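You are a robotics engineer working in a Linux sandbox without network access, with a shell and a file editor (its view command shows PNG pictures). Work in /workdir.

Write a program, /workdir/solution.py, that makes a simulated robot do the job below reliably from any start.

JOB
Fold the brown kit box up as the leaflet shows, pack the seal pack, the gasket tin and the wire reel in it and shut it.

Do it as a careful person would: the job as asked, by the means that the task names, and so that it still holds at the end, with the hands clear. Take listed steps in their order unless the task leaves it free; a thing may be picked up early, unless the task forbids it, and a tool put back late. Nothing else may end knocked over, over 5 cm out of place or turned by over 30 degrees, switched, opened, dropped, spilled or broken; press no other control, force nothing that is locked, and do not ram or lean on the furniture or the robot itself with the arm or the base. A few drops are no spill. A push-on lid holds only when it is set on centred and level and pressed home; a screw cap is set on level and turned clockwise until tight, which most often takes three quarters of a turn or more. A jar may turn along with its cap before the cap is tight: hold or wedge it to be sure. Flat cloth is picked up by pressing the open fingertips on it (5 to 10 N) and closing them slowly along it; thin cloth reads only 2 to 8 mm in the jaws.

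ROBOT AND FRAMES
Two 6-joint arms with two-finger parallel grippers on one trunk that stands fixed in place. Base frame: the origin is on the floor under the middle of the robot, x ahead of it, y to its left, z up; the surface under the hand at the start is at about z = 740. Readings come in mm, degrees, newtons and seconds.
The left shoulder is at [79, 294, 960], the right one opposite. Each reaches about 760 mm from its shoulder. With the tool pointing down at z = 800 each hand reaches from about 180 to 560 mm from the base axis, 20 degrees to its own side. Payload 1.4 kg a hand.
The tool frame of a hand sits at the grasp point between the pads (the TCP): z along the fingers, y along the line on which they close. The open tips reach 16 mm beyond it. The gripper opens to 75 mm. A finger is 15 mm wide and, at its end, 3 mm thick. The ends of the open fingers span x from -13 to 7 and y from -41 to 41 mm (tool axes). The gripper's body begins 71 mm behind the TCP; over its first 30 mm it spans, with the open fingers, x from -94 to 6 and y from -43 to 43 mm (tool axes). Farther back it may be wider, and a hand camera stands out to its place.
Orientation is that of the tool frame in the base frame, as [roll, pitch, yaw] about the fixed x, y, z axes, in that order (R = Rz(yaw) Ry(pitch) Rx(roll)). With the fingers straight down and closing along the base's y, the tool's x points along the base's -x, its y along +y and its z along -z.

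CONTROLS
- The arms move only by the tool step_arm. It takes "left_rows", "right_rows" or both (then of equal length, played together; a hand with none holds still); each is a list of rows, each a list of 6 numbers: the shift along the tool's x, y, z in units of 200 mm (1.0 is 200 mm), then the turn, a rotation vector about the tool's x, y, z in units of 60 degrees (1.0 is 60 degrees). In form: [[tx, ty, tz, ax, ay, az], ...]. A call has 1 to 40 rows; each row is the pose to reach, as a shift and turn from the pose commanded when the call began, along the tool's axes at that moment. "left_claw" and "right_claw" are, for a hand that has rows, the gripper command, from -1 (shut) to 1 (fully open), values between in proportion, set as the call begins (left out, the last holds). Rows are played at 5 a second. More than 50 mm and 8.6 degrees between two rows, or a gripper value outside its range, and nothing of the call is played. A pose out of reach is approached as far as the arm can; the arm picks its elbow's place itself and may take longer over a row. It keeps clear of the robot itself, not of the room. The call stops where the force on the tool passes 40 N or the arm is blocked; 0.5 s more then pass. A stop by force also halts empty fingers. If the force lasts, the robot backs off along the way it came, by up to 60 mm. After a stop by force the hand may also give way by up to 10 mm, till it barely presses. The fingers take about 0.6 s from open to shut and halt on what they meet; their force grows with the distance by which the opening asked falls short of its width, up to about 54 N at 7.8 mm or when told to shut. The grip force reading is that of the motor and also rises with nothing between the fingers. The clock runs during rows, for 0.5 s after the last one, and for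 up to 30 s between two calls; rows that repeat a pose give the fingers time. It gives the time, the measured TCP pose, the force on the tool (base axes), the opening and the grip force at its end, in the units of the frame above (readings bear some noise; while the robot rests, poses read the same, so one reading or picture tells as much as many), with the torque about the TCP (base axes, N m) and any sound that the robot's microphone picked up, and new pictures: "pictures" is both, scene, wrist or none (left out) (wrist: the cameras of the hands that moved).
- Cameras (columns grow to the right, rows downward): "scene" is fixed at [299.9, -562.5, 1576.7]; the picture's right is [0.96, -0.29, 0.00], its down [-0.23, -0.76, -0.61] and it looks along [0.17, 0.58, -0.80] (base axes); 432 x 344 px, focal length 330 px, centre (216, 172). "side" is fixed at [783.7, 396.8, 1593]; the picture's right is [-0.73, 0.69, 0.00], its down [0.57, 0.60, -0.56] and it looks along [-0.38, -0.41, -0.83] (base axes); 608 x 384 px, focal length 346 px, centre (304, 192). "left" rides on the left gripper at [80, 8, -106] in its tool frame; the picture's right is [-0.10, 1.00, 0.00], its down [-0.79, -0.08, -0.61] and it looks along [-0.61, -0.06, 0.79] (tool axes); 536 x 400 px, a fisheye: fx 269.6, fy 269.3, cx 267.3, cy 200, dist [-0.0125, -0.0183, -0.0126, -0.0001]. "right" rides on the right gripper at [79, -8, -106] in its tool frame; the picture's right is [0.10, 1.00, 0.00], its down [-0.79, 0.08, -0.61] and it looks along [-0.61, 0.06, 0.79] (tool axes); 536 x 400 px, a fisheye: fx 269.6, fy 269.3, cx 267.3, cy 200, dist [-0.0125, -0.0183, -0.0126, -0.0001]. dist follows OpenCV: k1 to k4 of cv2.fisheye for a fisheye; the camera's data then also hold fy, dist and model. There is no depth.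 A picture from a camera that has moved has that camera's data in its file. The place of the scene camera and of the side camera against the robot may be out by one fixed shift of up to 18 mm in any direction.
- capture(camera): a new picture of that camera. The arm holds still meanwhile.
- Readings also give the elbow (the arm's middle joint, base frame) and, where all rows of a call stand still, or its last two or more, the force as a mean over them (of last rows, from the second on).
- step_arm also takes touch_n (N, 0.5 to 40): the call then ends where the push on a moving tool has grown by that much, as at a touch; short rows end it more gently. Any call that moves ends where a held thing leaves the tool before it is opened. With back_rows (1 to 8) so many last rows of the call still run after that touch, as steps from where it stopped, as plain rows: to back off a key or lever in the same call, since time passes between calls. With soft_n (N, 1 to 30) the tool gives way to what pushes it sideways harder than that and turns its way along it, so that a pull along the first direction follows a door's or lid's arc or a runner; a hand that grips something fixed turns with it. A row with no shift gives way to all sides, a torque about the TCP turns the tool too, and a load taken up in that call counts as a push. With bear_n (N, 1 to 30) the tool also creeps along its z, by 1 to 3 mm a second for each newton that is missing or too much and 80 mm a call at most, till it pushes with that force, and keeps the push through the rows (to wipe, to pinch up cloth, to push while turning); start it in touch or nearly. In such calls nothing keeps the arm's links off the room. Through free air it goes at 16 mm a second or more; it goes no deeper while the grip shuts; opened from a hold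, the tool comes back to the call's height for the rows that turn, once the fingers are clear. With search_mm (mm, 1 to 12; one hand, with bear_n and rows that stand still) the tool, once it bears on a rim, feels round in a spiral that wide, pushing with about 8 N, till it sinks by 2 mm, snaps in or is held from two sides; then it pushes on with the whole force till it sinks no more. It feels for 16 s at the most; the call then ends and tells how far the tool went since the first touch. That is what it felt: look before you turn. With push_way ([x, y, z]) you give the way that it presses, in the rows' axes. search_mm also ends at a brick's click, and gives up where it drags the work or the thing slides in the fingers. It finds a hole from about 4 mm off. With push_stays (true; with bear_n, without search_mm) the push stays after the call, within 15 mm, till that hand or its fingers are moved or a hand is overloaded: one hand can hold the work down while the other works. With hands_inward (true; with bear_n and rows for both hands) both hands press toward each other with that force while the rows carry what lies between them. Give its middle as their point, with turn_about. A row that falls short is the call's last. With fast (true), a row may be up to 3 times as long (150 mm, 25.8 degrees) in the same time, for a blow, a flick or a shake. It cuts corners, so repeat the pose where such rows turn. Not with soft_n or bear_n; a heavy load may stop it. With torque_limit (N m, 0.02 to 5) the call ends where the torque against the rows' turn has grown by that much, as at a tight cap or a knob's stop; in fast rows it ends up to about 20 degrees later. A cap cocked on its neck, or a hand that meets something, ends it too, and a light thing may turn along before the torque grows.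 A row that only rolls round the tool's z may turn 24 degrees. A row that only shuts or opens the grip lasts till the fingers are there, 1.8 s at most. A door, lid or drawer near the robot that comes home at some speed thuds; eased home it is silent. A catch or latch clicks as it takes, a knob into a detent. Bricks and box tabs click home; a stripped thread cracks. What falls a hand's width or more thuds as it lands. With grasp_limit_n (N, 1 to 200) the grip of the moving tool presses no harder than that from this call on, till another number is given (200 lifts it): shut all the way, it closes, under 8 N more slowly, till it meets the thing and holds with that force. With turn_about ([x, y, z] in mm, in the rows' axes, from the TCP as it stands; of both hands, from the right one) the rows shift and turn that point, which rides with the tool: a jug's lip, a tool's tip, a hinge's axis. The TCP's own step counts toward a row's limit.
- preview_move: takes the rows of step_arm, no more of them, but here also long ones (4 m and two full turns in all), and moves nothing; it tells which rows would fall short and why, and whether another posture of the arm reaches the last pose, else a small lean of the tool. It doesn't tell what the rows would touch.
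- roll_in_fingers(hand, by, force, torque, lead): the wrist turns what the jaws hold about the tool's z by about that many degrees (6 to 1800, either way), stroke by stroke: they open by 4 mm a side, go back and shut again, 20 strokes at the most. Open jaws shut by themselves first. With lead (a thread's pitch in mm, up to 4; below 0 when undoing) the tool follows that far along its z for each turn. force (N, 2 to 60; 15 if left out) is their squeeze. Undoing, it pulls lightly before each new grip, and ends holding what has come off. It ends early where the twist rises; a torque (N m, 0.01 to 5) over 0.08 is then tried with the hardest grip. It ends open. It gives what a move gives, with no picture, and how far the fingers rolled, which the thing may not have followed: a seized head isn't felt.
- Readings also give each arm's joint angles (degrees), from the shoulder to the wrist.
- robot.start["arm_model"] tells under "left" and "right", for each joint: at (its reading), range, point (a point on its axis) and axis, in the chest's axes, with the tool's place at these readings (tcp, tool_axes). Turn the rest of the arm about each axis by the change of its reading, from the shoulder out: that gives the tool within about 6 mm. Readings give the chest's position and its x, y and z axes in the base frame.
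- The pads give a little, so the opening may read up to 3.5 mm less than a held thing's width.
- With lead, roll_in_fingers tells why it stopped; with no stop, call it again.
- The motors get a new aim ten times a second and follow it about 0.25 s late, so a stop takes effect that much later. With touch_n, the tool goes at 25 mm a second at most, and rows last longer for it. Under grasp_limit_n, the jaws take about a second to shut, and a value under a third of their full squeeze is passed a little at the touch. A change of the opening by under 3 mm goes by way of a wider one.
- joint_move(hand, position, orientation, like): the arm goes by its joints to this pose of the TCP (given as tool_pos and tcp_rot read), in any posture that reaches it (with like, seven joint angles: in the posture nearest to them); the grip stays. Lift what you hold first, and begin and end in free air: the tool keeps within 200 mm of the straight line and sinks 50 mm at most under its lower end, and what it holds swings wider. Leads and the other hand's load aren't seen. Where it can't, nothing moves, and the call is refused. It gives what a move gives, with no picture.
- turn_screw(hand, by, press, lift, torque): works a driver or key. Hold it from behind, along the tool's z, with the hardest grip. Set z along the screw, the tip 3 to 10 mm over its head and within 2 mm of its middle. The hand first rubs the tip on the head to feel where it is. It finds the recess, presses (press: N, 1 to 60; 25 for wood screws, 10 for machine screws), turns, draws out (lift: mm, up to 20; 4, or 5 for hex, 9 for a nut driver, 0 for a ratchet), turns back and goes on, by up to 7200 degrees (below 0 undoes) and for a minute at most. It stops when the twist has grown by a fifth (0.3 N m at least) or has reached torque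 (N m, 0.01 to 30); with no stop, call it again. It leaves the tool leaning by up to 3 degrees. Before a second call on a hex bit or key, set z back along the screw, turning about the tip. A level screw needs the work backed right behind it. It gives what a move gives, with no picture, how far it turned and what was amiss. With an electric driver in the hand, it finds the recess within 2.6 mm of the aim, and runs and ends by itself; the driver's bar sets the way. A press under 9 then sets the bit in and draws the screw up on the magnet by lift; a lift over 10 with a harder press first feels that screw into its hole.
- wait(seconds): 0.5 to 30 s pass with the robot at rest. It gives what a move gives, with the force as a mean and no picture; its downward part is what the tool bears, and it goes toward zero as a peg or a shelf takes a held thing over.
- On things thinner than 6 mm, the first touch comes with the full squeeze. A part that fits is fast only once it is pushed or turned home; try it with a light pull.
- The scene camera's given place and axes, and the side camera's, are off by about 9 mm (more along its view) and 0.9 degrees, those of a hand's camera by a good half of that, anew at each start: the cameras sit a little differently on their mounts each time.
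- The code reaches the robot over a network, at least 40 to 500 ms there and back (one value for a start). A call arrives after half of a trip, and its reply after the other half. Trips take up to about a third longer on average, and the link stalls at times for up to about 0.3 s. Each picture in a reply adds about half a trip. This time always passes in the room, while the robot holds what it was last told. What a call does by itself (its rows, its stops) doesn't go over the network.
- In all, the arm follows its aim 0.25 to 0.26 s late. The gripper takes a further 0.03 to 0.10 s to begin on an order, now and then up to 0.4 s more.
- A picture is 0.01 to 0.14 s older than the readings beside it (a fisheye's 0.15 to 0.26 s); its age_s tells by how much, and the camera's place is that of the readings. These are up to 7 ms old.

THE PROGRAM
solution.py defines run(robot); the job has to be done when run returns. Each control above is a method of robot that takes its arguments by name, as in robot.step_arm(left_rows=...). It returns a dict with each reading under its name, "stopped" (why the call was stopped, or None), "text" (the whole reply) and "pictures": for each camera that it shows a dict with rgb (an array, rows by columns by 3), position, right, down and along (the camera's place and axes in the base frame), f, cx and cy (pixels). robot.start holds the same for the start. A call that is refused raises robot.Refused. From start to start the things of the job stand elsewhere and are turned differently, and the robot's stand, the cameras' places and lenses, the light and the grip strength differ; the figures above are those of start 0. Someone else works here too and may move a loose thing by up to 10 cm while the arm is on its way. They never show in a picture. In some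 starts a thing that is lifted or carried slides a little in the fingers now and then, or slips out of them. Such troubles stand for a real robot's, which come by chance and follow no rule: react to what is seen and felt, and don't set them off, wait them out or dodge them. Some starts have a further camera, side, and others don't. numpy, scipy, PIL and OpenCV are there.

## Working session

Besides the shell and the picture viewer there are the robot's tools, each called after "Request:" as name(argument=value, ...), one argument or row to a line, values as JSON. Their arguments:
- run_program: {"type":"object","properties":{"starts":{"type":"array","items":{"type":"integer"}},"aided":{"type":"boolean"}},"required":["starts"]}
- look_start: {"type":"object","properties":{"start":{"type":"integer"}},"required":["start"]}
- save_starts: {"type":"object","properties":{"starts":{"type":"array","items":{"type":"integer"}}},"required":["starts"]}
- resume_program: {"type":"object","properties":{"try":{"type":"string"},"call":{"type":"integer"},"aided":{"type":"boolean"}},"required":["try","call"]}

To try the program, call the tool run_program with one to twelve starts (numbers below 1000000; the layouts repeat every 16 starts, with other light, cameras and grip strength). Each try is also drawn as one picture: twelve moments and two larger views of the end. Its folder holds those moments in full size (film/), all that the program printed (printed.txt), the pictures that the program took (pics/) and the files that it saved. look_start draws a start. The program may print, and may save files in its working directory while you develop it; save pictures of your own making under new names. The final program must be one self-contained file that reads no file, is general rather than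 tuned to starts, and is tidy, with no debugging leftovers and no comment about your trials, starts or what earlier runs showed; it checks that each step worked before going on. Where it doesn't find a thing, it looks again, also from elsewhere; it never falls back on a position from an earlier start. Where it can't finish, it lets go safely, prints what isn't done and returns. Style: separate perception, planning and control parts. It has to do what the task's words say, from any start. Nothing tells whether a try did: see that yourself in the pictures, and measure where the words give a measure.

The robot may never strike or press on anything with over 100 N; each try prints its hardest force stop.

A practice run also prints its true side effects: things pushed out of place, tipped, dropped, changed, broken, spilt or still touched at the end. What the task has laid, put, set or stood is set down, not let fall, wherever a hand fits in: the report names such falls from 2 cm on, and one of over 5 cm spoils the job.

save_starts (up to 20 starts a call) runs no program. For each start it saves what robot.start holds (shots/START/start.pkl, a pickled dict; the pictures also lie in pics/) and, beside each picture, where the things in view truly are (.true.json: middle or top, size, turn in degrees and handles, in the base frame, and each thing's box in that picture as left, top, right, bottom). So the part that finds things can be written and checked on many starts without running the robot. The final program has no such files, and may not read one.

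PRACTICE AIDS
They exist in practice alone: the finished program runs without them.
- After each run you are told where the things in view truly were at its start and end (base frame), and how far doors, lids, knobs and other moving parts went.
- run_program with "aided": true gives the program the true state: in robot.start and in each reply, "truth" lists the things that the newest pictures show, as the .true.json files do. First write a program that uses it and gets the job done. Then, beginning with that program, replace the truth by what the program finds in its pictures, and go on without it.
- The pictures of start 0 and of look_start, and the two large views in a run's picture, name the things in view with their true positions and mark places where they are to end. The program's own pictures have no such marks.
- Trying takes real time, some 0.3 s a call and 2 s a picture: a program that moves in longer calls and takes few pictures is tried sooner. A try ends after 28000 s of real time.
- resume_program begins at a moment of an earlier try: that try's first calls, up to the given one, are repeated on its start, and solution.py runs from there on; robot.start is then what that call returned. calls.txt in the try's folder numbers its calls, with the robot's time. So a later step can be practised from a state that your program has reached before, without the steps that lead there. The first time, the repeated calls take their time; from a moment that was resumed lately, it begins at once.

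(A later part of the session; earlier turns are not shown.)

```bash
cd /workdir; ls; wc -l src/*; cat src/70_folder.py
```

```text
dev
old
pics
runs
shots
solution.py
src
start0
v
   225 src/10_geometry.py
   132 src/20_box.py
   168 src/30_camera.py
   202 src/33_fit.py
    44 src/36_calibrate.py
   152 src/38_items.py
   132 src/40_plan.py
    55 src/50_views.py
   202 src/52_folds.py
    94 src/55_handling.py
   146 src/60_arms.py
    57 src/65_eyes.py
    76 src/67_scene.py
   326 src/70_folder.py
    68 src/75_packer.py
   159 src/80_job.py
  2238 total


# ---------------------------------------------------------------- control: folding

class Folder:
    """The two-handed moves that fold the box. One hand pins it to the table while the other works a crease."""

    LEFT_PIN, RIGHT_PIN = Pin("left", 0, 30, (0.08, -0.45, -1), force=16), Pin("right", -15, -27, (0.13, 0.43, -1), force=20)

    def __init__(self, arms, scene):
        self.arms, self.scene = arms, scene

    @property
    def box(self):
        return self.scene.box

    def pin(self, pin, start=None, opening=0):
        """Presses the pin down, and brings the other hand to a pose if one is given."""
        frame, goals, openings = self.box.pose, {}, {}
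        if start is not None:
            goals, openings = {pin.other: start}, {pin.other: opening}
        self.arms.travel({pin.hand: pin.over(frame, 25), **goals}, {pin.hand: 0, **openings})
        self.arms.follow({pin.hand: [pin.over(frame, 0), pin.pressing(frame)]}, step=10)

    def lifting_off(self, pin):
        """A path that takes the load off a pin where it has come to rest, and then lifts it."""
        contact = pin.over(self.box.pose, 0)
        contact = contact.shifted((self.arms.tool(pin.hand)(TIP) - contact(TIP)) * (1, 1, 0))
        return [contact, contact.shifted(12 * Z), contact.shifted(45 * Z)]

    def unpin(self, pin):
        self.arms.follow({pin.hand: self.lifting_off(pin)}, step=14)

    @contextmanager
    def pinned(self, pin, start, opening):
        self.pin(pin, start, opening)
        try:
            yield pin.other
        except Mishap:
            self.arms.withdraw(pin.other)
        self.unpin(pin)

    def pinch(self, hand, pose, opening=0):
        self.arms.follow({hand: [pose]}, step=15)
        self.arms.follow({hand: [pose]}, {hand: opening}, hold=4)
        if self.arms.opening(hand) < 0.5 * opening + 1.1:
            raise Mishap("the pinch missed")

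    def squeeze(self, left, right, force, hold):
        """Shuts the left jaws on card that gives way. The robot may take that for a slip, and slacken both hands."""
        for _ in range(3):
            with suppress(Slipped):
                return self.arms.follow({"left": [left], "right": [right]}, {"left": 0}, 5, hold, grasp_limit_n=force)

    def release(self, hand, pose, opening=30, distance=50):
        self.arms.follow({hand: [pose]}, {hand: opening}, hold=1)
        self.arms.follow({hand: [backed_off(pose, distance)]})

    def drag(self, goal):
        """Slides the box over the table under two fingertips."""
        pins, start = drag_pins(self.box), self.box.pose
        self.arms.travel({pin.hand: pin.over(start, 25) for pin in pins}, dict.fromkeys(HANDS, 0))
        self.arms.follow({pin.hand: [pin.over(start, 0), pin.pressing(start)] for pin in pins}, step=10, hold=1)
        aims = {pin: goal(start.inverse()(self.arms.tool(pin.hand)(TIP))) for pin in pins}
        frames = [start.towards(goal, share) for share in np.linspace(0, 1, 2 + int(np.dot(start.gap(goal), (1 / 40, 1 / 8))))]
        paths = {}
        for pin in pins:
            way = goal(pin.place) - start(pin.place)
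            friction = 1.9 * way / max(np.linalg.norm(way), 8)
            paths[pin.hand] = [pin.pressing(frame, *(friction @ frame.R)[:2]) for frame in frames]
        for _ in range(4):
            self.arms.follow(paths, step=12, hold=1)
            lags = {pin.hand: (aim - self.arms.tool(pin.hand)(TIP)) * (1, 1, 0) for pin, aim in aims.items()}
            paths = {hand: [Push(path[-1].shifted(lags[hand].clip(-10, 10)), path[-1].force)] for hand, path in paths.items()}
            if np.abs(list(lags.values())).max() < 3:
                break
        self.scene.update(self.box.changed({"x": goal.p[0], "y": goal.p[1], "yaw": 0}))
        self.arms.follow({pin.hand: self.lifting_off(pin) for pin in pins}, step=14)

    def lift_lid(self, attempt):
        """Creases the lid, so that the flap stays off the table."""
        box, arms, push = self.box, self.arms, 7 + attempt % 3
        pin = Pin("left", 0, -10, (0.08, -0.33, -1), Y)
        with self.pinned(pin, astride(box, -333, 20, 10, -38), 75) as hand:
            arms.follow({hand: [astride(box, -330, 0, 10, -38), astride(box, -329, 0, 10, -38, (0, -3))]}, step=6, hold=1)
            arms.follow({hand: [astride(box, -324, 0, 10, -38, (push, -3))], pin.hand: [pin.pressing(box.pose, 0, -0.4 * push)]},
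                        step=8, hold=1)
            arms.follow({hand: [lid_lift(box, 3, push)]}, step=5)
            for angles in ((8,), (14, 20), (28, 36, 40)):
                path = [lid_lift(box, angle, np.interp(angle, (28, 36, 40), (push, 5, 4.5))) for angle in angles]
                arms.follow({hand: path}, step=10)
                if arms.tool(hand).gap(path[-1])[0] > 30:
                    raise Mishap("the finger slipped off the flap")
            arms.follow({hand: [lid_lift(box, 30, 3), astride(box, -345, 70, 30, -38)], pin.hand: [pin.pressing(box.pose)]}, step=25)

    def crease_sides(self, attempt):
        """Takes the lid as a lever and rolls the blank against each side in turn, so that these stay off the table."""
        box, arms, hand = self.box, self.arms, "right"
        pin, way = Pin("left", 0, 5, (0.08, -0.45, -1), Y), way_to_handle(box)
        self.pin(pin, way[0], 75)
        arms.follow({hand: way[1:]}, step=20)
        self.pinch(hand, way[-1], 1.5)
        arms.follow({hand: [lid_handle(box, angle, 3, 1) for angle in (65, 75, 90)]}, step=25)
        self.unpin(pin)
        for s, lean, top in ((FAR, 14, 48), (NEAR, 38, np.interp(box["x"], (390, 405), (42, 48)))):
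            if is_creased(box, s):
                continue
            pin = Pin("left", s * 110, 15, (0.1, -0.55, -1), Y)
            self.pin(pin)
            arms.follow({hand: [lid_lever(box, s, angle, lean, 2.5) for angle in np.linspace(8, top, 6)]}, step=15)
            arms.wait(4)
            arms.follow({hand: [lid_lever(box, s, 36, lean), lid_lever(box, s, 24, lean, -1)]})
            self.unpin(pin)
            arms.follow({hand: [lid_lever(box, s, 12, lean + 12 * s), lid_lever(box, s, 0, lean + 24 * s)]})
        pin = Pin("left", 0, 20, (0.08, -0.5, -1), Y, 14)
        self.pin(pin)
        arms.follow({hand: [lid_handle(box, angle, bend=max(0, 50 - angle)) for angle in (75, 60, 45, 30, 15, 5, -2)]})
        arms.wait(2)
        self.release(hand, lid_handle(box, 12, bend=30), 40)
        self.unpin(pin)

    def raise_side(self, s, attempt):
        box, arms, sweep = self.box, self.arms, SideSweep(self.box, s)
        pin = Pin("right", -55 if s == FAR else 20, -22, (0.1, 0.72, -1), force=20)
        with self.pinned(pin, sweep.outside(142, 27, 45), sweep.OPENING) as hand:
            arms.follow({hand: [sweep.outside(142, 27, 5)]}, step=10, hold=1)
            arms.follow({hand: [sweep.lifting(22)], pin.hand: [pin.pressing(box.pose, 2 * s)]}, step=8)
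            arms.follow({hand: [sweep.lifting(angle) for angle in (30, 40, 52, 65, 78, 90)]}, step=8)
            arms.steer(hand, [sweep.folding(angle) for angle in (95, 105, 115, 125, 135, 142, 148)], vec(4, 0, 0), 8)
            arms.wait(30)
            arms.follow({hand: [sweep.folding(angle, 4)[0] for angle in (130, 110)] +
                               [sweep.outside(100, 35, 45), sweep.outside(100, 55, 80)]}, step=20)

    def fold_ear(self, s, t, attempt):
        box, arms = self.box, self.arms
        pin = Pin("right" if t == FRONT else "left", 0, -t * 102, (0.1, t * 0.5, -1), force=14)
        now, top = max(box[ear(s, t)], 0 if s == FAR else 14), 150 if t == FRONT else 157
        with self.pinned(pin, ear_grip(box, s, t, now).shifted(45 * Z), 45 if now < 45 else 30) as hand:
            self.pinch(hand, ear_grip(box, s, t, now))
            arms.follow({hand: [ear_grip(box, s, t, angle) for angle in np.linspace(now, top, 8)[1:]]}, step=13)
            arms.wait(5 if t == FRONT else 8)
            arms.follow({hand: [ear_grip(box, s, t, angle) for angle in (120, 100, 88)]}, step=20)
            self.release(hand, ear_grip(box, s, t, 88))

    def crease_front(self, attempt):
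        """Tips the box against its pinned front wall, so that this stays off the table."""
        box, arms = self.box, self.arms
        with self.pinned(Pin("left", 0, 110, (0.08, -0.6, -1)), tipping_grip(box, 0).shifted(45 * Z), 40) as hand:
            self.pinch(hand, tipping_grip(box, 0), 1.5)
            arms.follow({hand: [tipping_grip(box, angle, 1.5) for angle in (5, 12, 20, 28, 35, 42)]}, step=12)
            arms.wait(4)
            arms.follow({hand: [tipping_grip(box, 24), tipping_grip(box, 12), tipping_grip(box, 0, -2)]}, step=15)
            self.release(hand, tipping_grip(box, 0), 40)

    def raise_front(self, attempt):
        box, arms = self.box, self.arms
        with self.pinned(self.RIGHT_PIN, astride(box, 200, 40, -30, 25), 50) as hand:
            arms.follow({hand: [astride(box, 198, 3, -35, 25)]}, step=6, hold=1)
            arms.follow({hand: [astride(box, 172, 3, -40, 25, (-1, 0))] +
                               [front_lift(box, *stop) for stop in ((20, 1.5), (45, 1.5), (70, 1.8), (88, 2))]}, step=12)
            arms.steer(hand, [front_fold(box, angle) for angle in (110, 130, 150, 170, 190)], vec(3.5, 0, 0), 7)
            arms.wait(4)
            arms.follow({hand: [front_fold(box, angle)[0] for angle in (160, 130, 100)] +
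                               [astride(box, 135, 100, -20, 25), astride(box, 150, 130, -20, 25)]}, step=20)

    def lock_front(self, attempt):
        """Rolls the inner wall in and holds it to the front wall, while the other hand presses its tabs home."""
        box, arms, strokes, clamped = self.box, self.arms, wall_roll(self.box), False
        opening, path = strokes[0]
        with self.pinned(self.RIGHT_PIN, path[0], opening) as hand:
            for opening, path in strokes:
                arms.follow({hand: path}, {hand: opening}, step=8, hold=1)
            self.free_ears(path[-1])
            self.clamp_front()
            clamped = True
        if clamped:
            self.press_tabs()
            arms.follow({hand: [on_front(box, 78, 17)], "right": []}, {hand: 70}, hold=2, grasp_limit_n=200)
            arms.follow({hand: [on_front(box, 78, 80)]})

    def free_ears(self, goal):
        """While the inner wall rests on an ear, the left hand pumps it up and down, which lets the ear slide out."""
        for rounds_left in range(7, -1, -1):
            here = self.arms.tool("left")
            if here(TIP)[2] < TABLE_Z + 35:
                return
            if not rounds_left:
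                raise Mishap("an ear holds the inner wall up")
            self.arms.follow({"left": [Push(here.shifted(7 * Z), -2.5 * Z), Push(here.shifted(-4 * Z), -5 * Z)] * 4}, step=6)
            self.arms.follow({"left": [goal]}, step=8, hold=2)

    def clamp_front(self):
        """Squeezes the inner wall against the front wall, taking a new hold if it sticks."""
        box, arms, pin = self.box, self.arms, self.RIGHT_PIN.pressing(self.box.pose)
        for _ in range(3):
            self.squeeze(on_front(box, 78, 17, force=(0, -4)), pin, 20, 7)
            self.squeeze(on_front(box, 78, 17, force=(0, -1.5)), pin, 200, 3)
            if arms.opening("left") <= 11:
                return self.squeeze(on_front(box, 78, 17), pin, 8, 3)
            arms.follow({"left": [on_front(box, 78, 15, force=(0, -2))]}, {"left": arms.opening("left") + 12}, hold=3)
        raise Mishap("the inner wall does not lie against the front wall")

    def press_tabs(self):
        """Presses on the wall top. Tabs that sit beside their slots are let back, and then slid across under the press."""
        box, arms = self.box, self.arms
        way_in = [over_front(box, 10, 72, tilt=52), over_front(box, 55, 74), over_front(box, 88, 70), over_front(box, 88, 60)]
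        grip = partial(on_front, box, 78, 19)
        arms.follow({"right": way_in}, step=20)
        for press, slide in ((8, 5), (12, 10), (14, 15)) + ((7, 0), (12, 10), (14, 17), (14, 26)) * 3:
            if self.tabs_home():
                break
            pressing = over_front(box, 88, 57, press)
            if slide > 20:
                self.squeeze(grip(force=(0, -slide)), pressing, 22, 5)
            elif slide:
                arms.follow({"right": [pressing], "left": [grip(force=(0, -slide))]}, step=10, hold=3)
            else:
                arms.follow({"right": way_in[-1:], "left": [grip()]}, step=10, hold=1)
                arms.follow({"left": [grip()]}, {"left": 14}, hold=3, grasp_limit_n=200)
                arms.follow({"right": [pressing]}, step=10, hold=1)
                self.squeeze(grip(), pressing, 14, 8)
        arms.follow({"right": way_in[::-1], "left": [grip()]}, step=20)

    def tabs_home(self):
        return self.arms.clicks >= 2

    def raise_back(self, attempt):
        box, arms = self.box, self.arms
        grip = flap_grip(box, box["back wall"], box["lid"] + 3, box["flap"] + 8, -20)
        with self.pinned(self.LEFT_PIN, backed_off(grip, 45), 40) as hand:
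            self.pinch(hand, grip, 1.5)
            arms.follow({hand: [flap_grip(box, wall, 14, flap, -20) for wall, flap in
                                ((15, 20), (30, 10), (45, 5), (60, 0), (75, 0), (90, -8))]}, step=20)
            arms.wait(4)
            arms.follow({hand: [flap_grip(box, wall, 14, 0, -20) for wall in (70, 55, 45)]}, step=20)
            self.release(hand, flap_grip(box, 45, 14, 0, -20), 40, 60)

    def fold_wing(self, s, attempt):
        """Pinches a wing and folds it as far over as the hand can turn."""
        box, arms = self.box, self.arms
        flipped = s == FAR and box[wing(s)] > 60
        now, top = max(box[wing(s)], 0 if s == FAR else 30), 145 if s == FAR and not flipped else 158
        grip = partial(wing_grip, box, s, flipped=flipped)
        entry = wing_entry(box, s, now, flipped)
        with self.pinned(self.LEFT_PIN, backed_off(entry, 70), 45 if now < 60 else 36) as hand:
            arms.follow({hand: [entry]}, step=15)
            arms.follow({hand: [entry]}, {hand: 16}, hold=1)
            self.pinch(hand, grip(now))
            arms.follow({hand: [grip(angle) for angle in np.linspace(now, top, 8)[1:]]}, step=13)
            arms.wait(8)
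            arms.follow({hand: [grip(angle) for angle in (125, 108, 94)]}, step=20)
            self.release(hand, grip(92), 30, 70)

    def fold_flap(self, attempt):
        """Folds the flap only so far that it will press against the front wall and hold the lid shut."""
        box, arms = self.box, self.arms
        wall, lid = box["back wall"], box["lid"]
        grip = flap_grip(box, wall, lid, box["flap"], -44)
        with self.pinned(self.LEFT_PIN, backed_off(grip, 50), 45) as hand:
            self.pinch(hand, grip)
            stops = ((wall, lid, max(25, box["flap"])), (10, 16, 55), (8, 14, 80), (8, 14, 115), (8, 14, 85), (10, 18, 60))
            arms.follow({hand: [flap_grip(box, *stop, -44) for stop in stops]}, step=20)
            self.release(hand, flap_grip(box, 10, 18, 60, -44))

    def shut(self, attempt):
        """The right hand stands the back wall up and lowers the lid; the left backs the box, then guides the flap in."""
        box, arms = self.box, self.arms
        backstop = Pin("left", 0, 87, (0.08, -0.55, -1), force=14, floor=0)
        arms.travel({"left": backstop.over(box.pose, 25).shifted(box.pose.R @ (12 * Y)),
                     "right": under_lid(box, -350, 55, lean=0.3)}, dict.fromkeys(HANDS, 0))
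        arms.follow({"left": [backstop.over(box.pose, 0), backstop.pressing(box.pose)]}, step=10)
        self.stand_back_wall()
        self.lower_lid()
        origin = self.on_lid()[1] - 4
        arms.follow({"left": [backstop.over(box.pose, 0), backstop.over(box.pose, 10).shifted(box.pose.R @ (20 * Y)),
                              flap_guide(box, 125)]}, step=25, hold=1)
        self.tuck_flap(origin)

    def stand_back_wall(self):
        """A finger lifts the lid close to its crease, so that the back wall follows. Then the other one takes the wall over."""
        box, arms, hand = self.box, self.arms, "right"
        arms.follow({hand: [under_lid(box, -295, 36, lean=0.25), under_lid(box, -235, 36), under_lid(box, -186, 82)]}, step=18)
        arms.follow({hand: [under_lid(box, -147, 32, (1, 0)), under_lid(box, -134, 52, (1.5, 1.2))]}, step=8)
        for opening, v, z, force in ((26, -120, 53, (1.7, 1)), (50, -101, 53, (2, 0.5)), (50, -72, 54, (4.5, -1)),
                                     (61, -70, 61, (4.5, -1.5)), (LID_OPENING, -68, 68, (4.5, -1.5))):
            arms.follow({hand: [under_lid(box, v, z, force)]}, {hand: opening}, step=8)
        _, v, z = box.pose.inverse()(arms.tool(hand)(jaw(-LID_OPENING / 2)))
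        if v < -92 or z > 44:
            arms.wait(4)
            raise Mishap("the finger does not hold the back wall upright")

    def on_lid(self):
        """Where the upper fingertip of the right hand is in the box frame."""
        return self.box.pose.inverse()(self.arms.tool("right")(jaw(LID_OPENING / 2)))

    def lower_lid(self):
        """Lowers the lid until the wings are inside, and lets the creases set."""
        box, arms = self.box, self.arms
        arms.follow({"right": [lid_press(box, slope, (4, -press)) for slope, press in ((48, 1.5), (36, 2.5), (24, 3))]}, step=8, hold=2)
        if self.on_lid()[2] > 86:
            raise Mishap("the lid does not come down")
        arms.wait(5)
        arms.follow({"right": [lid_press(box, 23, (1, -2))]}, step=8, hold=1)

    def tuck_flap(self, origin):
        """The left hand folds the flap and holds it clear of the front wall until the right has pressed the lid down.

        The box slides meanwhile; the right fingertip on the lid tells by how far, counted from its origin.
        """
        box, arms = self.box, self.arms

        def guide(v, force):
            return flap_guide(box, v + np.clip(self.on_lid()[1] - origin, 0, 25), force)

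        for v, push in ((80, 2.5), (60, 3)):
            arms.follow({"left": [guide(v, (-push, 0))], "right": [lid_press(box, 22, (push - 0.5, -2.5))]}, step=6)
        for press, push in ((6, 3), (9, 3), (12, 3), (15, 3), (18, 2.4), (21, 1.8)):
            arms.follow({"left": [guide(61, (-push, 2))], "right": [lid_press(box, 14, (2.5, -press))]}, step=5, hold=1)
            if self.on_lid()[2] < 60:
                break
        else:
            raise Mishap("the flap does not go in")
        arms.follow({"left": [guide(76, (0, 1)).shifted(5 * Z), guide(100, None).shifted(25 * Z)],
                     "right": [lid_press(box, 4, (1, -10))]}, step=12)
        arms.follow({"right": [lid_press(box, 0, (0, -9))]}, step=6, hold=3)
        arms.follow({"right": [lid_press(box, 0, (0, 0), v).shifted(z * Z) for v, z in ((-80, 0), (-86, 30), (-120, 90))]}, step=12)
```

```bash
cd /workdir; cat src/75_packer.py src/80_job.py
```

```text
# ---------------------------------------------------------------- control: moving the items

class Packer:
    """Picks items up and sets them down."""

    SQUEEZE = 20

    def __init__(self, arms, scene):
        self.arms, self.scene = arms, scene

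    def move(self, item, targets, height):
        """Carries an item at this height to one of some places."""
        arms, scene = self.arms, self.scene
        hand = hand_for(scene.places[item])
        handling = Handling(arms.router, scene.table, hand, item)
        grasp = self.approach(item, handling)
        target = handling.setting(targets, grasp, item.width + 12)
        source = scene.places[item] @ grasp
        try:
            arms.follow({hand: [source.shifted(30 * Z), source]}, step=12, hold=2)
            arms.follow({hand: [source]}, {hand: 0}, hold=5, grasp_limit_n=self.SQUEEZE)
            self.check_hold(hand, item)
            arms.loads[hand] = load_spheres(item, grasp)
            arms.follow({hand: [source.shifted(height * Z)]}, step=15)
            self.check_hold(hand, item)
            arms.travel({hand: (target @ grasp).shifted(height * Z)})
            self.check_hold(hand, item)
            arms.follow({hand: [(target @ grasp).shifted(15 * Z)]}, step=15, hold=1)
            arms.follow({hand: [Push(target @ grasp, -1.5 * Z)]}, step=6, hold=1)
            scene.places[item] = target
        finally:
            self.let_go(hand, item)

    def approach(self, item, handling):
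        """Brings the open hand over an item and sees that it is still there. Gives the grasp."""
        arms, scene, hand = self.arms, self.scene, handling.hand
        opening = min(75, item.width + 24)
        for _ in range(3):
            guess = scene.places[item]
            scene.update(but=item)
            grasp = handling.grasp(guess, opening)
            arms.travel({hand: (guess @ grasp).shifted(60 * Z), other_hand(hand): None}, {hand: opening}, hold=2)
            place, match = find_item([scene.eyes.look(hand)], item, guess.p[:2], (130, 130))
            if match < 0.4:
                break
            scene.places[item] = place
            if np.less(place.gap(guess), (10, 15)).all():
                return grasp
        raise Mishap("the item is not there")

    def check_hold(self, hand, item):
        if self.arms.opening(hand) < item.height - 5:
            raise Mishap("the item is not in the hand")

    def let_go(self, hand, item):
        """Opens the hand and lifts it; an item that it still holds in the air is first lowered until it rests."""
        arms = self.arms
        here = arms.tool(hand)
        if arms.opening(hand) > item.height - 5 and len(arms.loads[hand]) and here(TIP)[2] > TABLE_Z + 15:
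            with suppress(Mishap):
                arms.follow({hand: [here.shifted((TABLE_Z + 4 - here(TIP)[2]) * Z)]}, step=5, touch_n=4)
            here = arms.tool(hand)
        arms.loads[hand] = np.zeros((0, 4))
        arms.follow({hand: [here]}, {hand: min(75, max(arms.opening(hand), item.width) + 12)}, hold=3, grasp_limit_n=200)
        arms.follow({hand: [backed_off(here, 25), backed_off(here, 25).shifted(50 * Z)]}, step=15)
        self.scene.update()


# ---------------------------------------------------------------- control: the job

class Job:
    """The steps of the job in their order. Each is checked by eye, and tried again if it has not worked."""

    def __init__(self, robot):
        self.arms = Arms(robot)
        self.scene = Scene(self.arms)
        self.folder, self.packer = Folder(self.arms, self.scene), Packer(self.arms, self.scene)

    def steps(self):
        return [("find the blank and the items", self.scene.survey), ("make room", self.make_room),
                ("lay the blank ready", self.lay_ready), ("crease the sides", self.crease_sides),
                ("raise the sides", self.raise_sides), ("fold the ears in", self.fold_ears),
                ("raise the front wall", self.raise_front), ("lock the inner wall", self.lock_front),
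                ("raise the back wall", self.raise_back), ("fold the wings", self.fold_wings),
                ("fold the flap", self.fold_flap), ("pack the items", self.pack), ("shut the lid", self.shut)]

    def attempt(self, done, move, expected, attempt=0):
        """Makes a move, which should give the expected angles, and looks at the result."""
        try:
            move(attempt)
        except Mishap:
            self.arms.let_go()
        self.scene.inspect(expected, done)

    def improve(self, done, move, expected, tries):
        """Repeats a move until the box is seen to be done, and tells whether it is."""
        for attempt in range(tries):
            if not done(self.scene.box):
                self.recentre()
                self.attempt(done, move, expected, attempt)
        return done(self.scene.box)

    def achieve(self, done, move, expected, tries=3):
        if not self.improve(done, move, expected, tries):
            raise Failed(f"it did not work in {tries} tries")

    def handle(self, item, done, targets, height):
        """Moves an item until it has been set down and is seen to lie well."""
        set_down = True
        for _ in range(5):
            if set_down and done(self.scene.places[item]):
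                return
            set_down = False
            with suppress(Mishap):
                self.packer.move(item, targets(), height)
                set_down = True
            self.scene.locate(item)
        if not done(self.scene.places[item]):
            raise Failed(f"the {item.name} could not be moved")

    def make_room(self):
        scene = self.scene
        needed = needed_room(scene.box, work_place(scene.table))
        for item in ITEMS:
            def spots():
                found = parking_spots(item, scene.places, scene.table, needed)
                if not found:
                    raise Failed(f"there is no room for the {item.name}")
                return [Pose(spot, turn(Z, yaw) @ scene.places[item].R) for spot in found[:12:4] for yaw in (0, 40, -40, 90, -90)]
            self.handle(item, lambda place: needed.distance(place.p) > radius_of(item) - 4, spots, 35)

    def drag_to(self, goal):
        """Drags the box until it is seen at its goal, and tells whether it has at least come near."""
        def there(box, leeway=1):
            return np.less(np.abs((box["x"] - goal.p[0], box["y"] - goal.p[1], box["yaw"])), leeway * vec(6, 15, 3)).all()
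        for _ in range(3):
            if not there(self.scene.box):
                self.attempt(there, lambda attempt: self.folder.drag(goal), {})
        return there(self.scene.box, 2.5)

    def recentre(self):
        """Drags the box back if it has strayed from where both hands can work on it, as long as it is open and empty."""
        box, x = self.scene.box, work_place(self.scene.table).p[0]
        if box["back wall"] + box["lid"] > 70 or any(is_inside(place, box) for place in self.scene.places.values()):
            return
        x, nearest = (max(x, 418), 403) if min(box[side(NEAR)], box[side(FAR)]) > 60 else (x, min(x - 8, 368))
        if not max(x - 30, nearest) < box["x"] < x + 30 or abs(box["y"] - 15) > 45 or abs(box["yaw"]) > 9:
            self.drag_to(table_pose(x, 15, 0))

    def lay_ready(self):
        if not self.drag_to(work_place(self.scene.table)):
            raise Failed("the blank does not slide to its place")
        self.scene.calibrate()

    def crease_sides(self):
        self.achieve(lambda box: flap_height(box) > 14, self.folder.lift_lid, {"back wall": 0, "lid": 11, "flap": 2}, 6)
        self.achieve(lambda box: is_creased(box, NEAR) and is_creased(box, FAR), self.folder.crease_sides,
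                     {side(NEAR): 22, side(FAR): 22, "lid": 11, "flap": 17, "y": self.scene.box["y"] + 15})

    def raise_sides(self):
        for s in (FAR, NEAR):
            self.achieve(lambda box: box[side(s)] > 75, partial(self.folder.raise_side, s), {side(s): 82})

    def fold_ears(self):
        for t, least, rest in ((FRONT, 72, 85), (BACK, 84, 91)):
            for s in (FAR, NEAR):
                self.achieve(lambda box: box[ear(s, t)] > least, partial(self.folder.fold_ear, s, t), {ear(s, t): rest, side(s): 84})

    def raise_front(self):
        self.achieve(lambda box: box["front wall"] > 4, self.folder.crease_front, {"front wall": 10})
        self.achieve(lambda box: box["front wall"] > 35, self.folder.raise_front, {"front wall": 52, "wall top": 34, "inner wall": 14})

    def lock_front(self):
        scene, folder = self.scene, self.folder
        locked = {"front wall": 90, "wall top": 80, "inner wall": 99, ear(NEAR, FRONT): 90, ear(FAR, FRONT): 90}
        if not self.improve(lambda box: folder.tabs_home(), folder.lock_front, {**locked, side(NEAR): 89, side(FAR): 89}, 5):
            if scene.box["front wall"] < 83 or scene.box["wall top"] + scene.box["inner wall"] < 155:
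                raise Failed("the inner wall does not stay in")
            print("The tabs of the inner wall were not heard to click home.")
        scene.fixed = tuple(locked)
        scene.update(scene.box.changed(locked))

    def raise_back(self):
        self.achieve(lambda box: box["back wall"] + box["lid"] > 40, self.folder.raise_back, {"back wall": 29, "lid": 23, "flap": -2})

    def attitude(self):
        return {name: self.scene.box[name] for name in ("back wall", "lid")}

    def fold_wings(self):
        for s, rest in ((NEAR, 86), (FAR, 80)):
            self.achieve(lambda box: box[wing(s)] > 70, partial(self.folder.fold_wing, s), {wing(s): rest, **self.attitude()})
        self.attempt(None, partial(self.folder.fold_wing, FAR), {wing(FAR): 86, **self.attitude()})
        for s in (FAR, NEAR):
            self.improve(lambda box: box[wing(s)] > 82, partial(self.folder.fold_wing, s), {wing(s): 86, **self.attitude()}, 2)

    def fold_flap(self):
        self.achieve(lambda box: box["flap"] > 40, self.folder.fold_flap, {"back wall": 6, "lid": 22, "flap": 52})

    def pack(self):
        scene = self.scene
        self.recentre()
        for item in ITEMS:
            def spots():
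                yaws = range(0, 360, 20 if is_round(item) else 180)
                return [scene.box.pose @ Pose((*SPOTS[item], CARD), turn(Z, yaw)) for yaw in yaws]
            self.handle(item, lambda place: is_packed(item, place, scene.box), spots, 72)
        scene.inspect(self.attitude())

    def shut(self):
        self.achieve(lambda box: box["back wall"] + box["lid"] > 166 and box["flap"] > 30, self.folder.shut,
                     {"back wall": 88, "lid": 94, "flap": 85}, 4)


def run(robot):
    job = Job(robot)
    steps = job.steps()
    try:
        while steps:
            steps[0][1]()
            del steps[0]
    except (Failed, Mishap, robot.Refused) as trouble:
        print(f"Not done: {', '.join(name for name, _ in steps)} ({trouble}).")
        job.arms.let_go()
    with suppress(Mishap, robot.Refused):
        job.arms.travel(dict.fromkeys(HANDS), dict.fromkeys(HANDS, 75))
```

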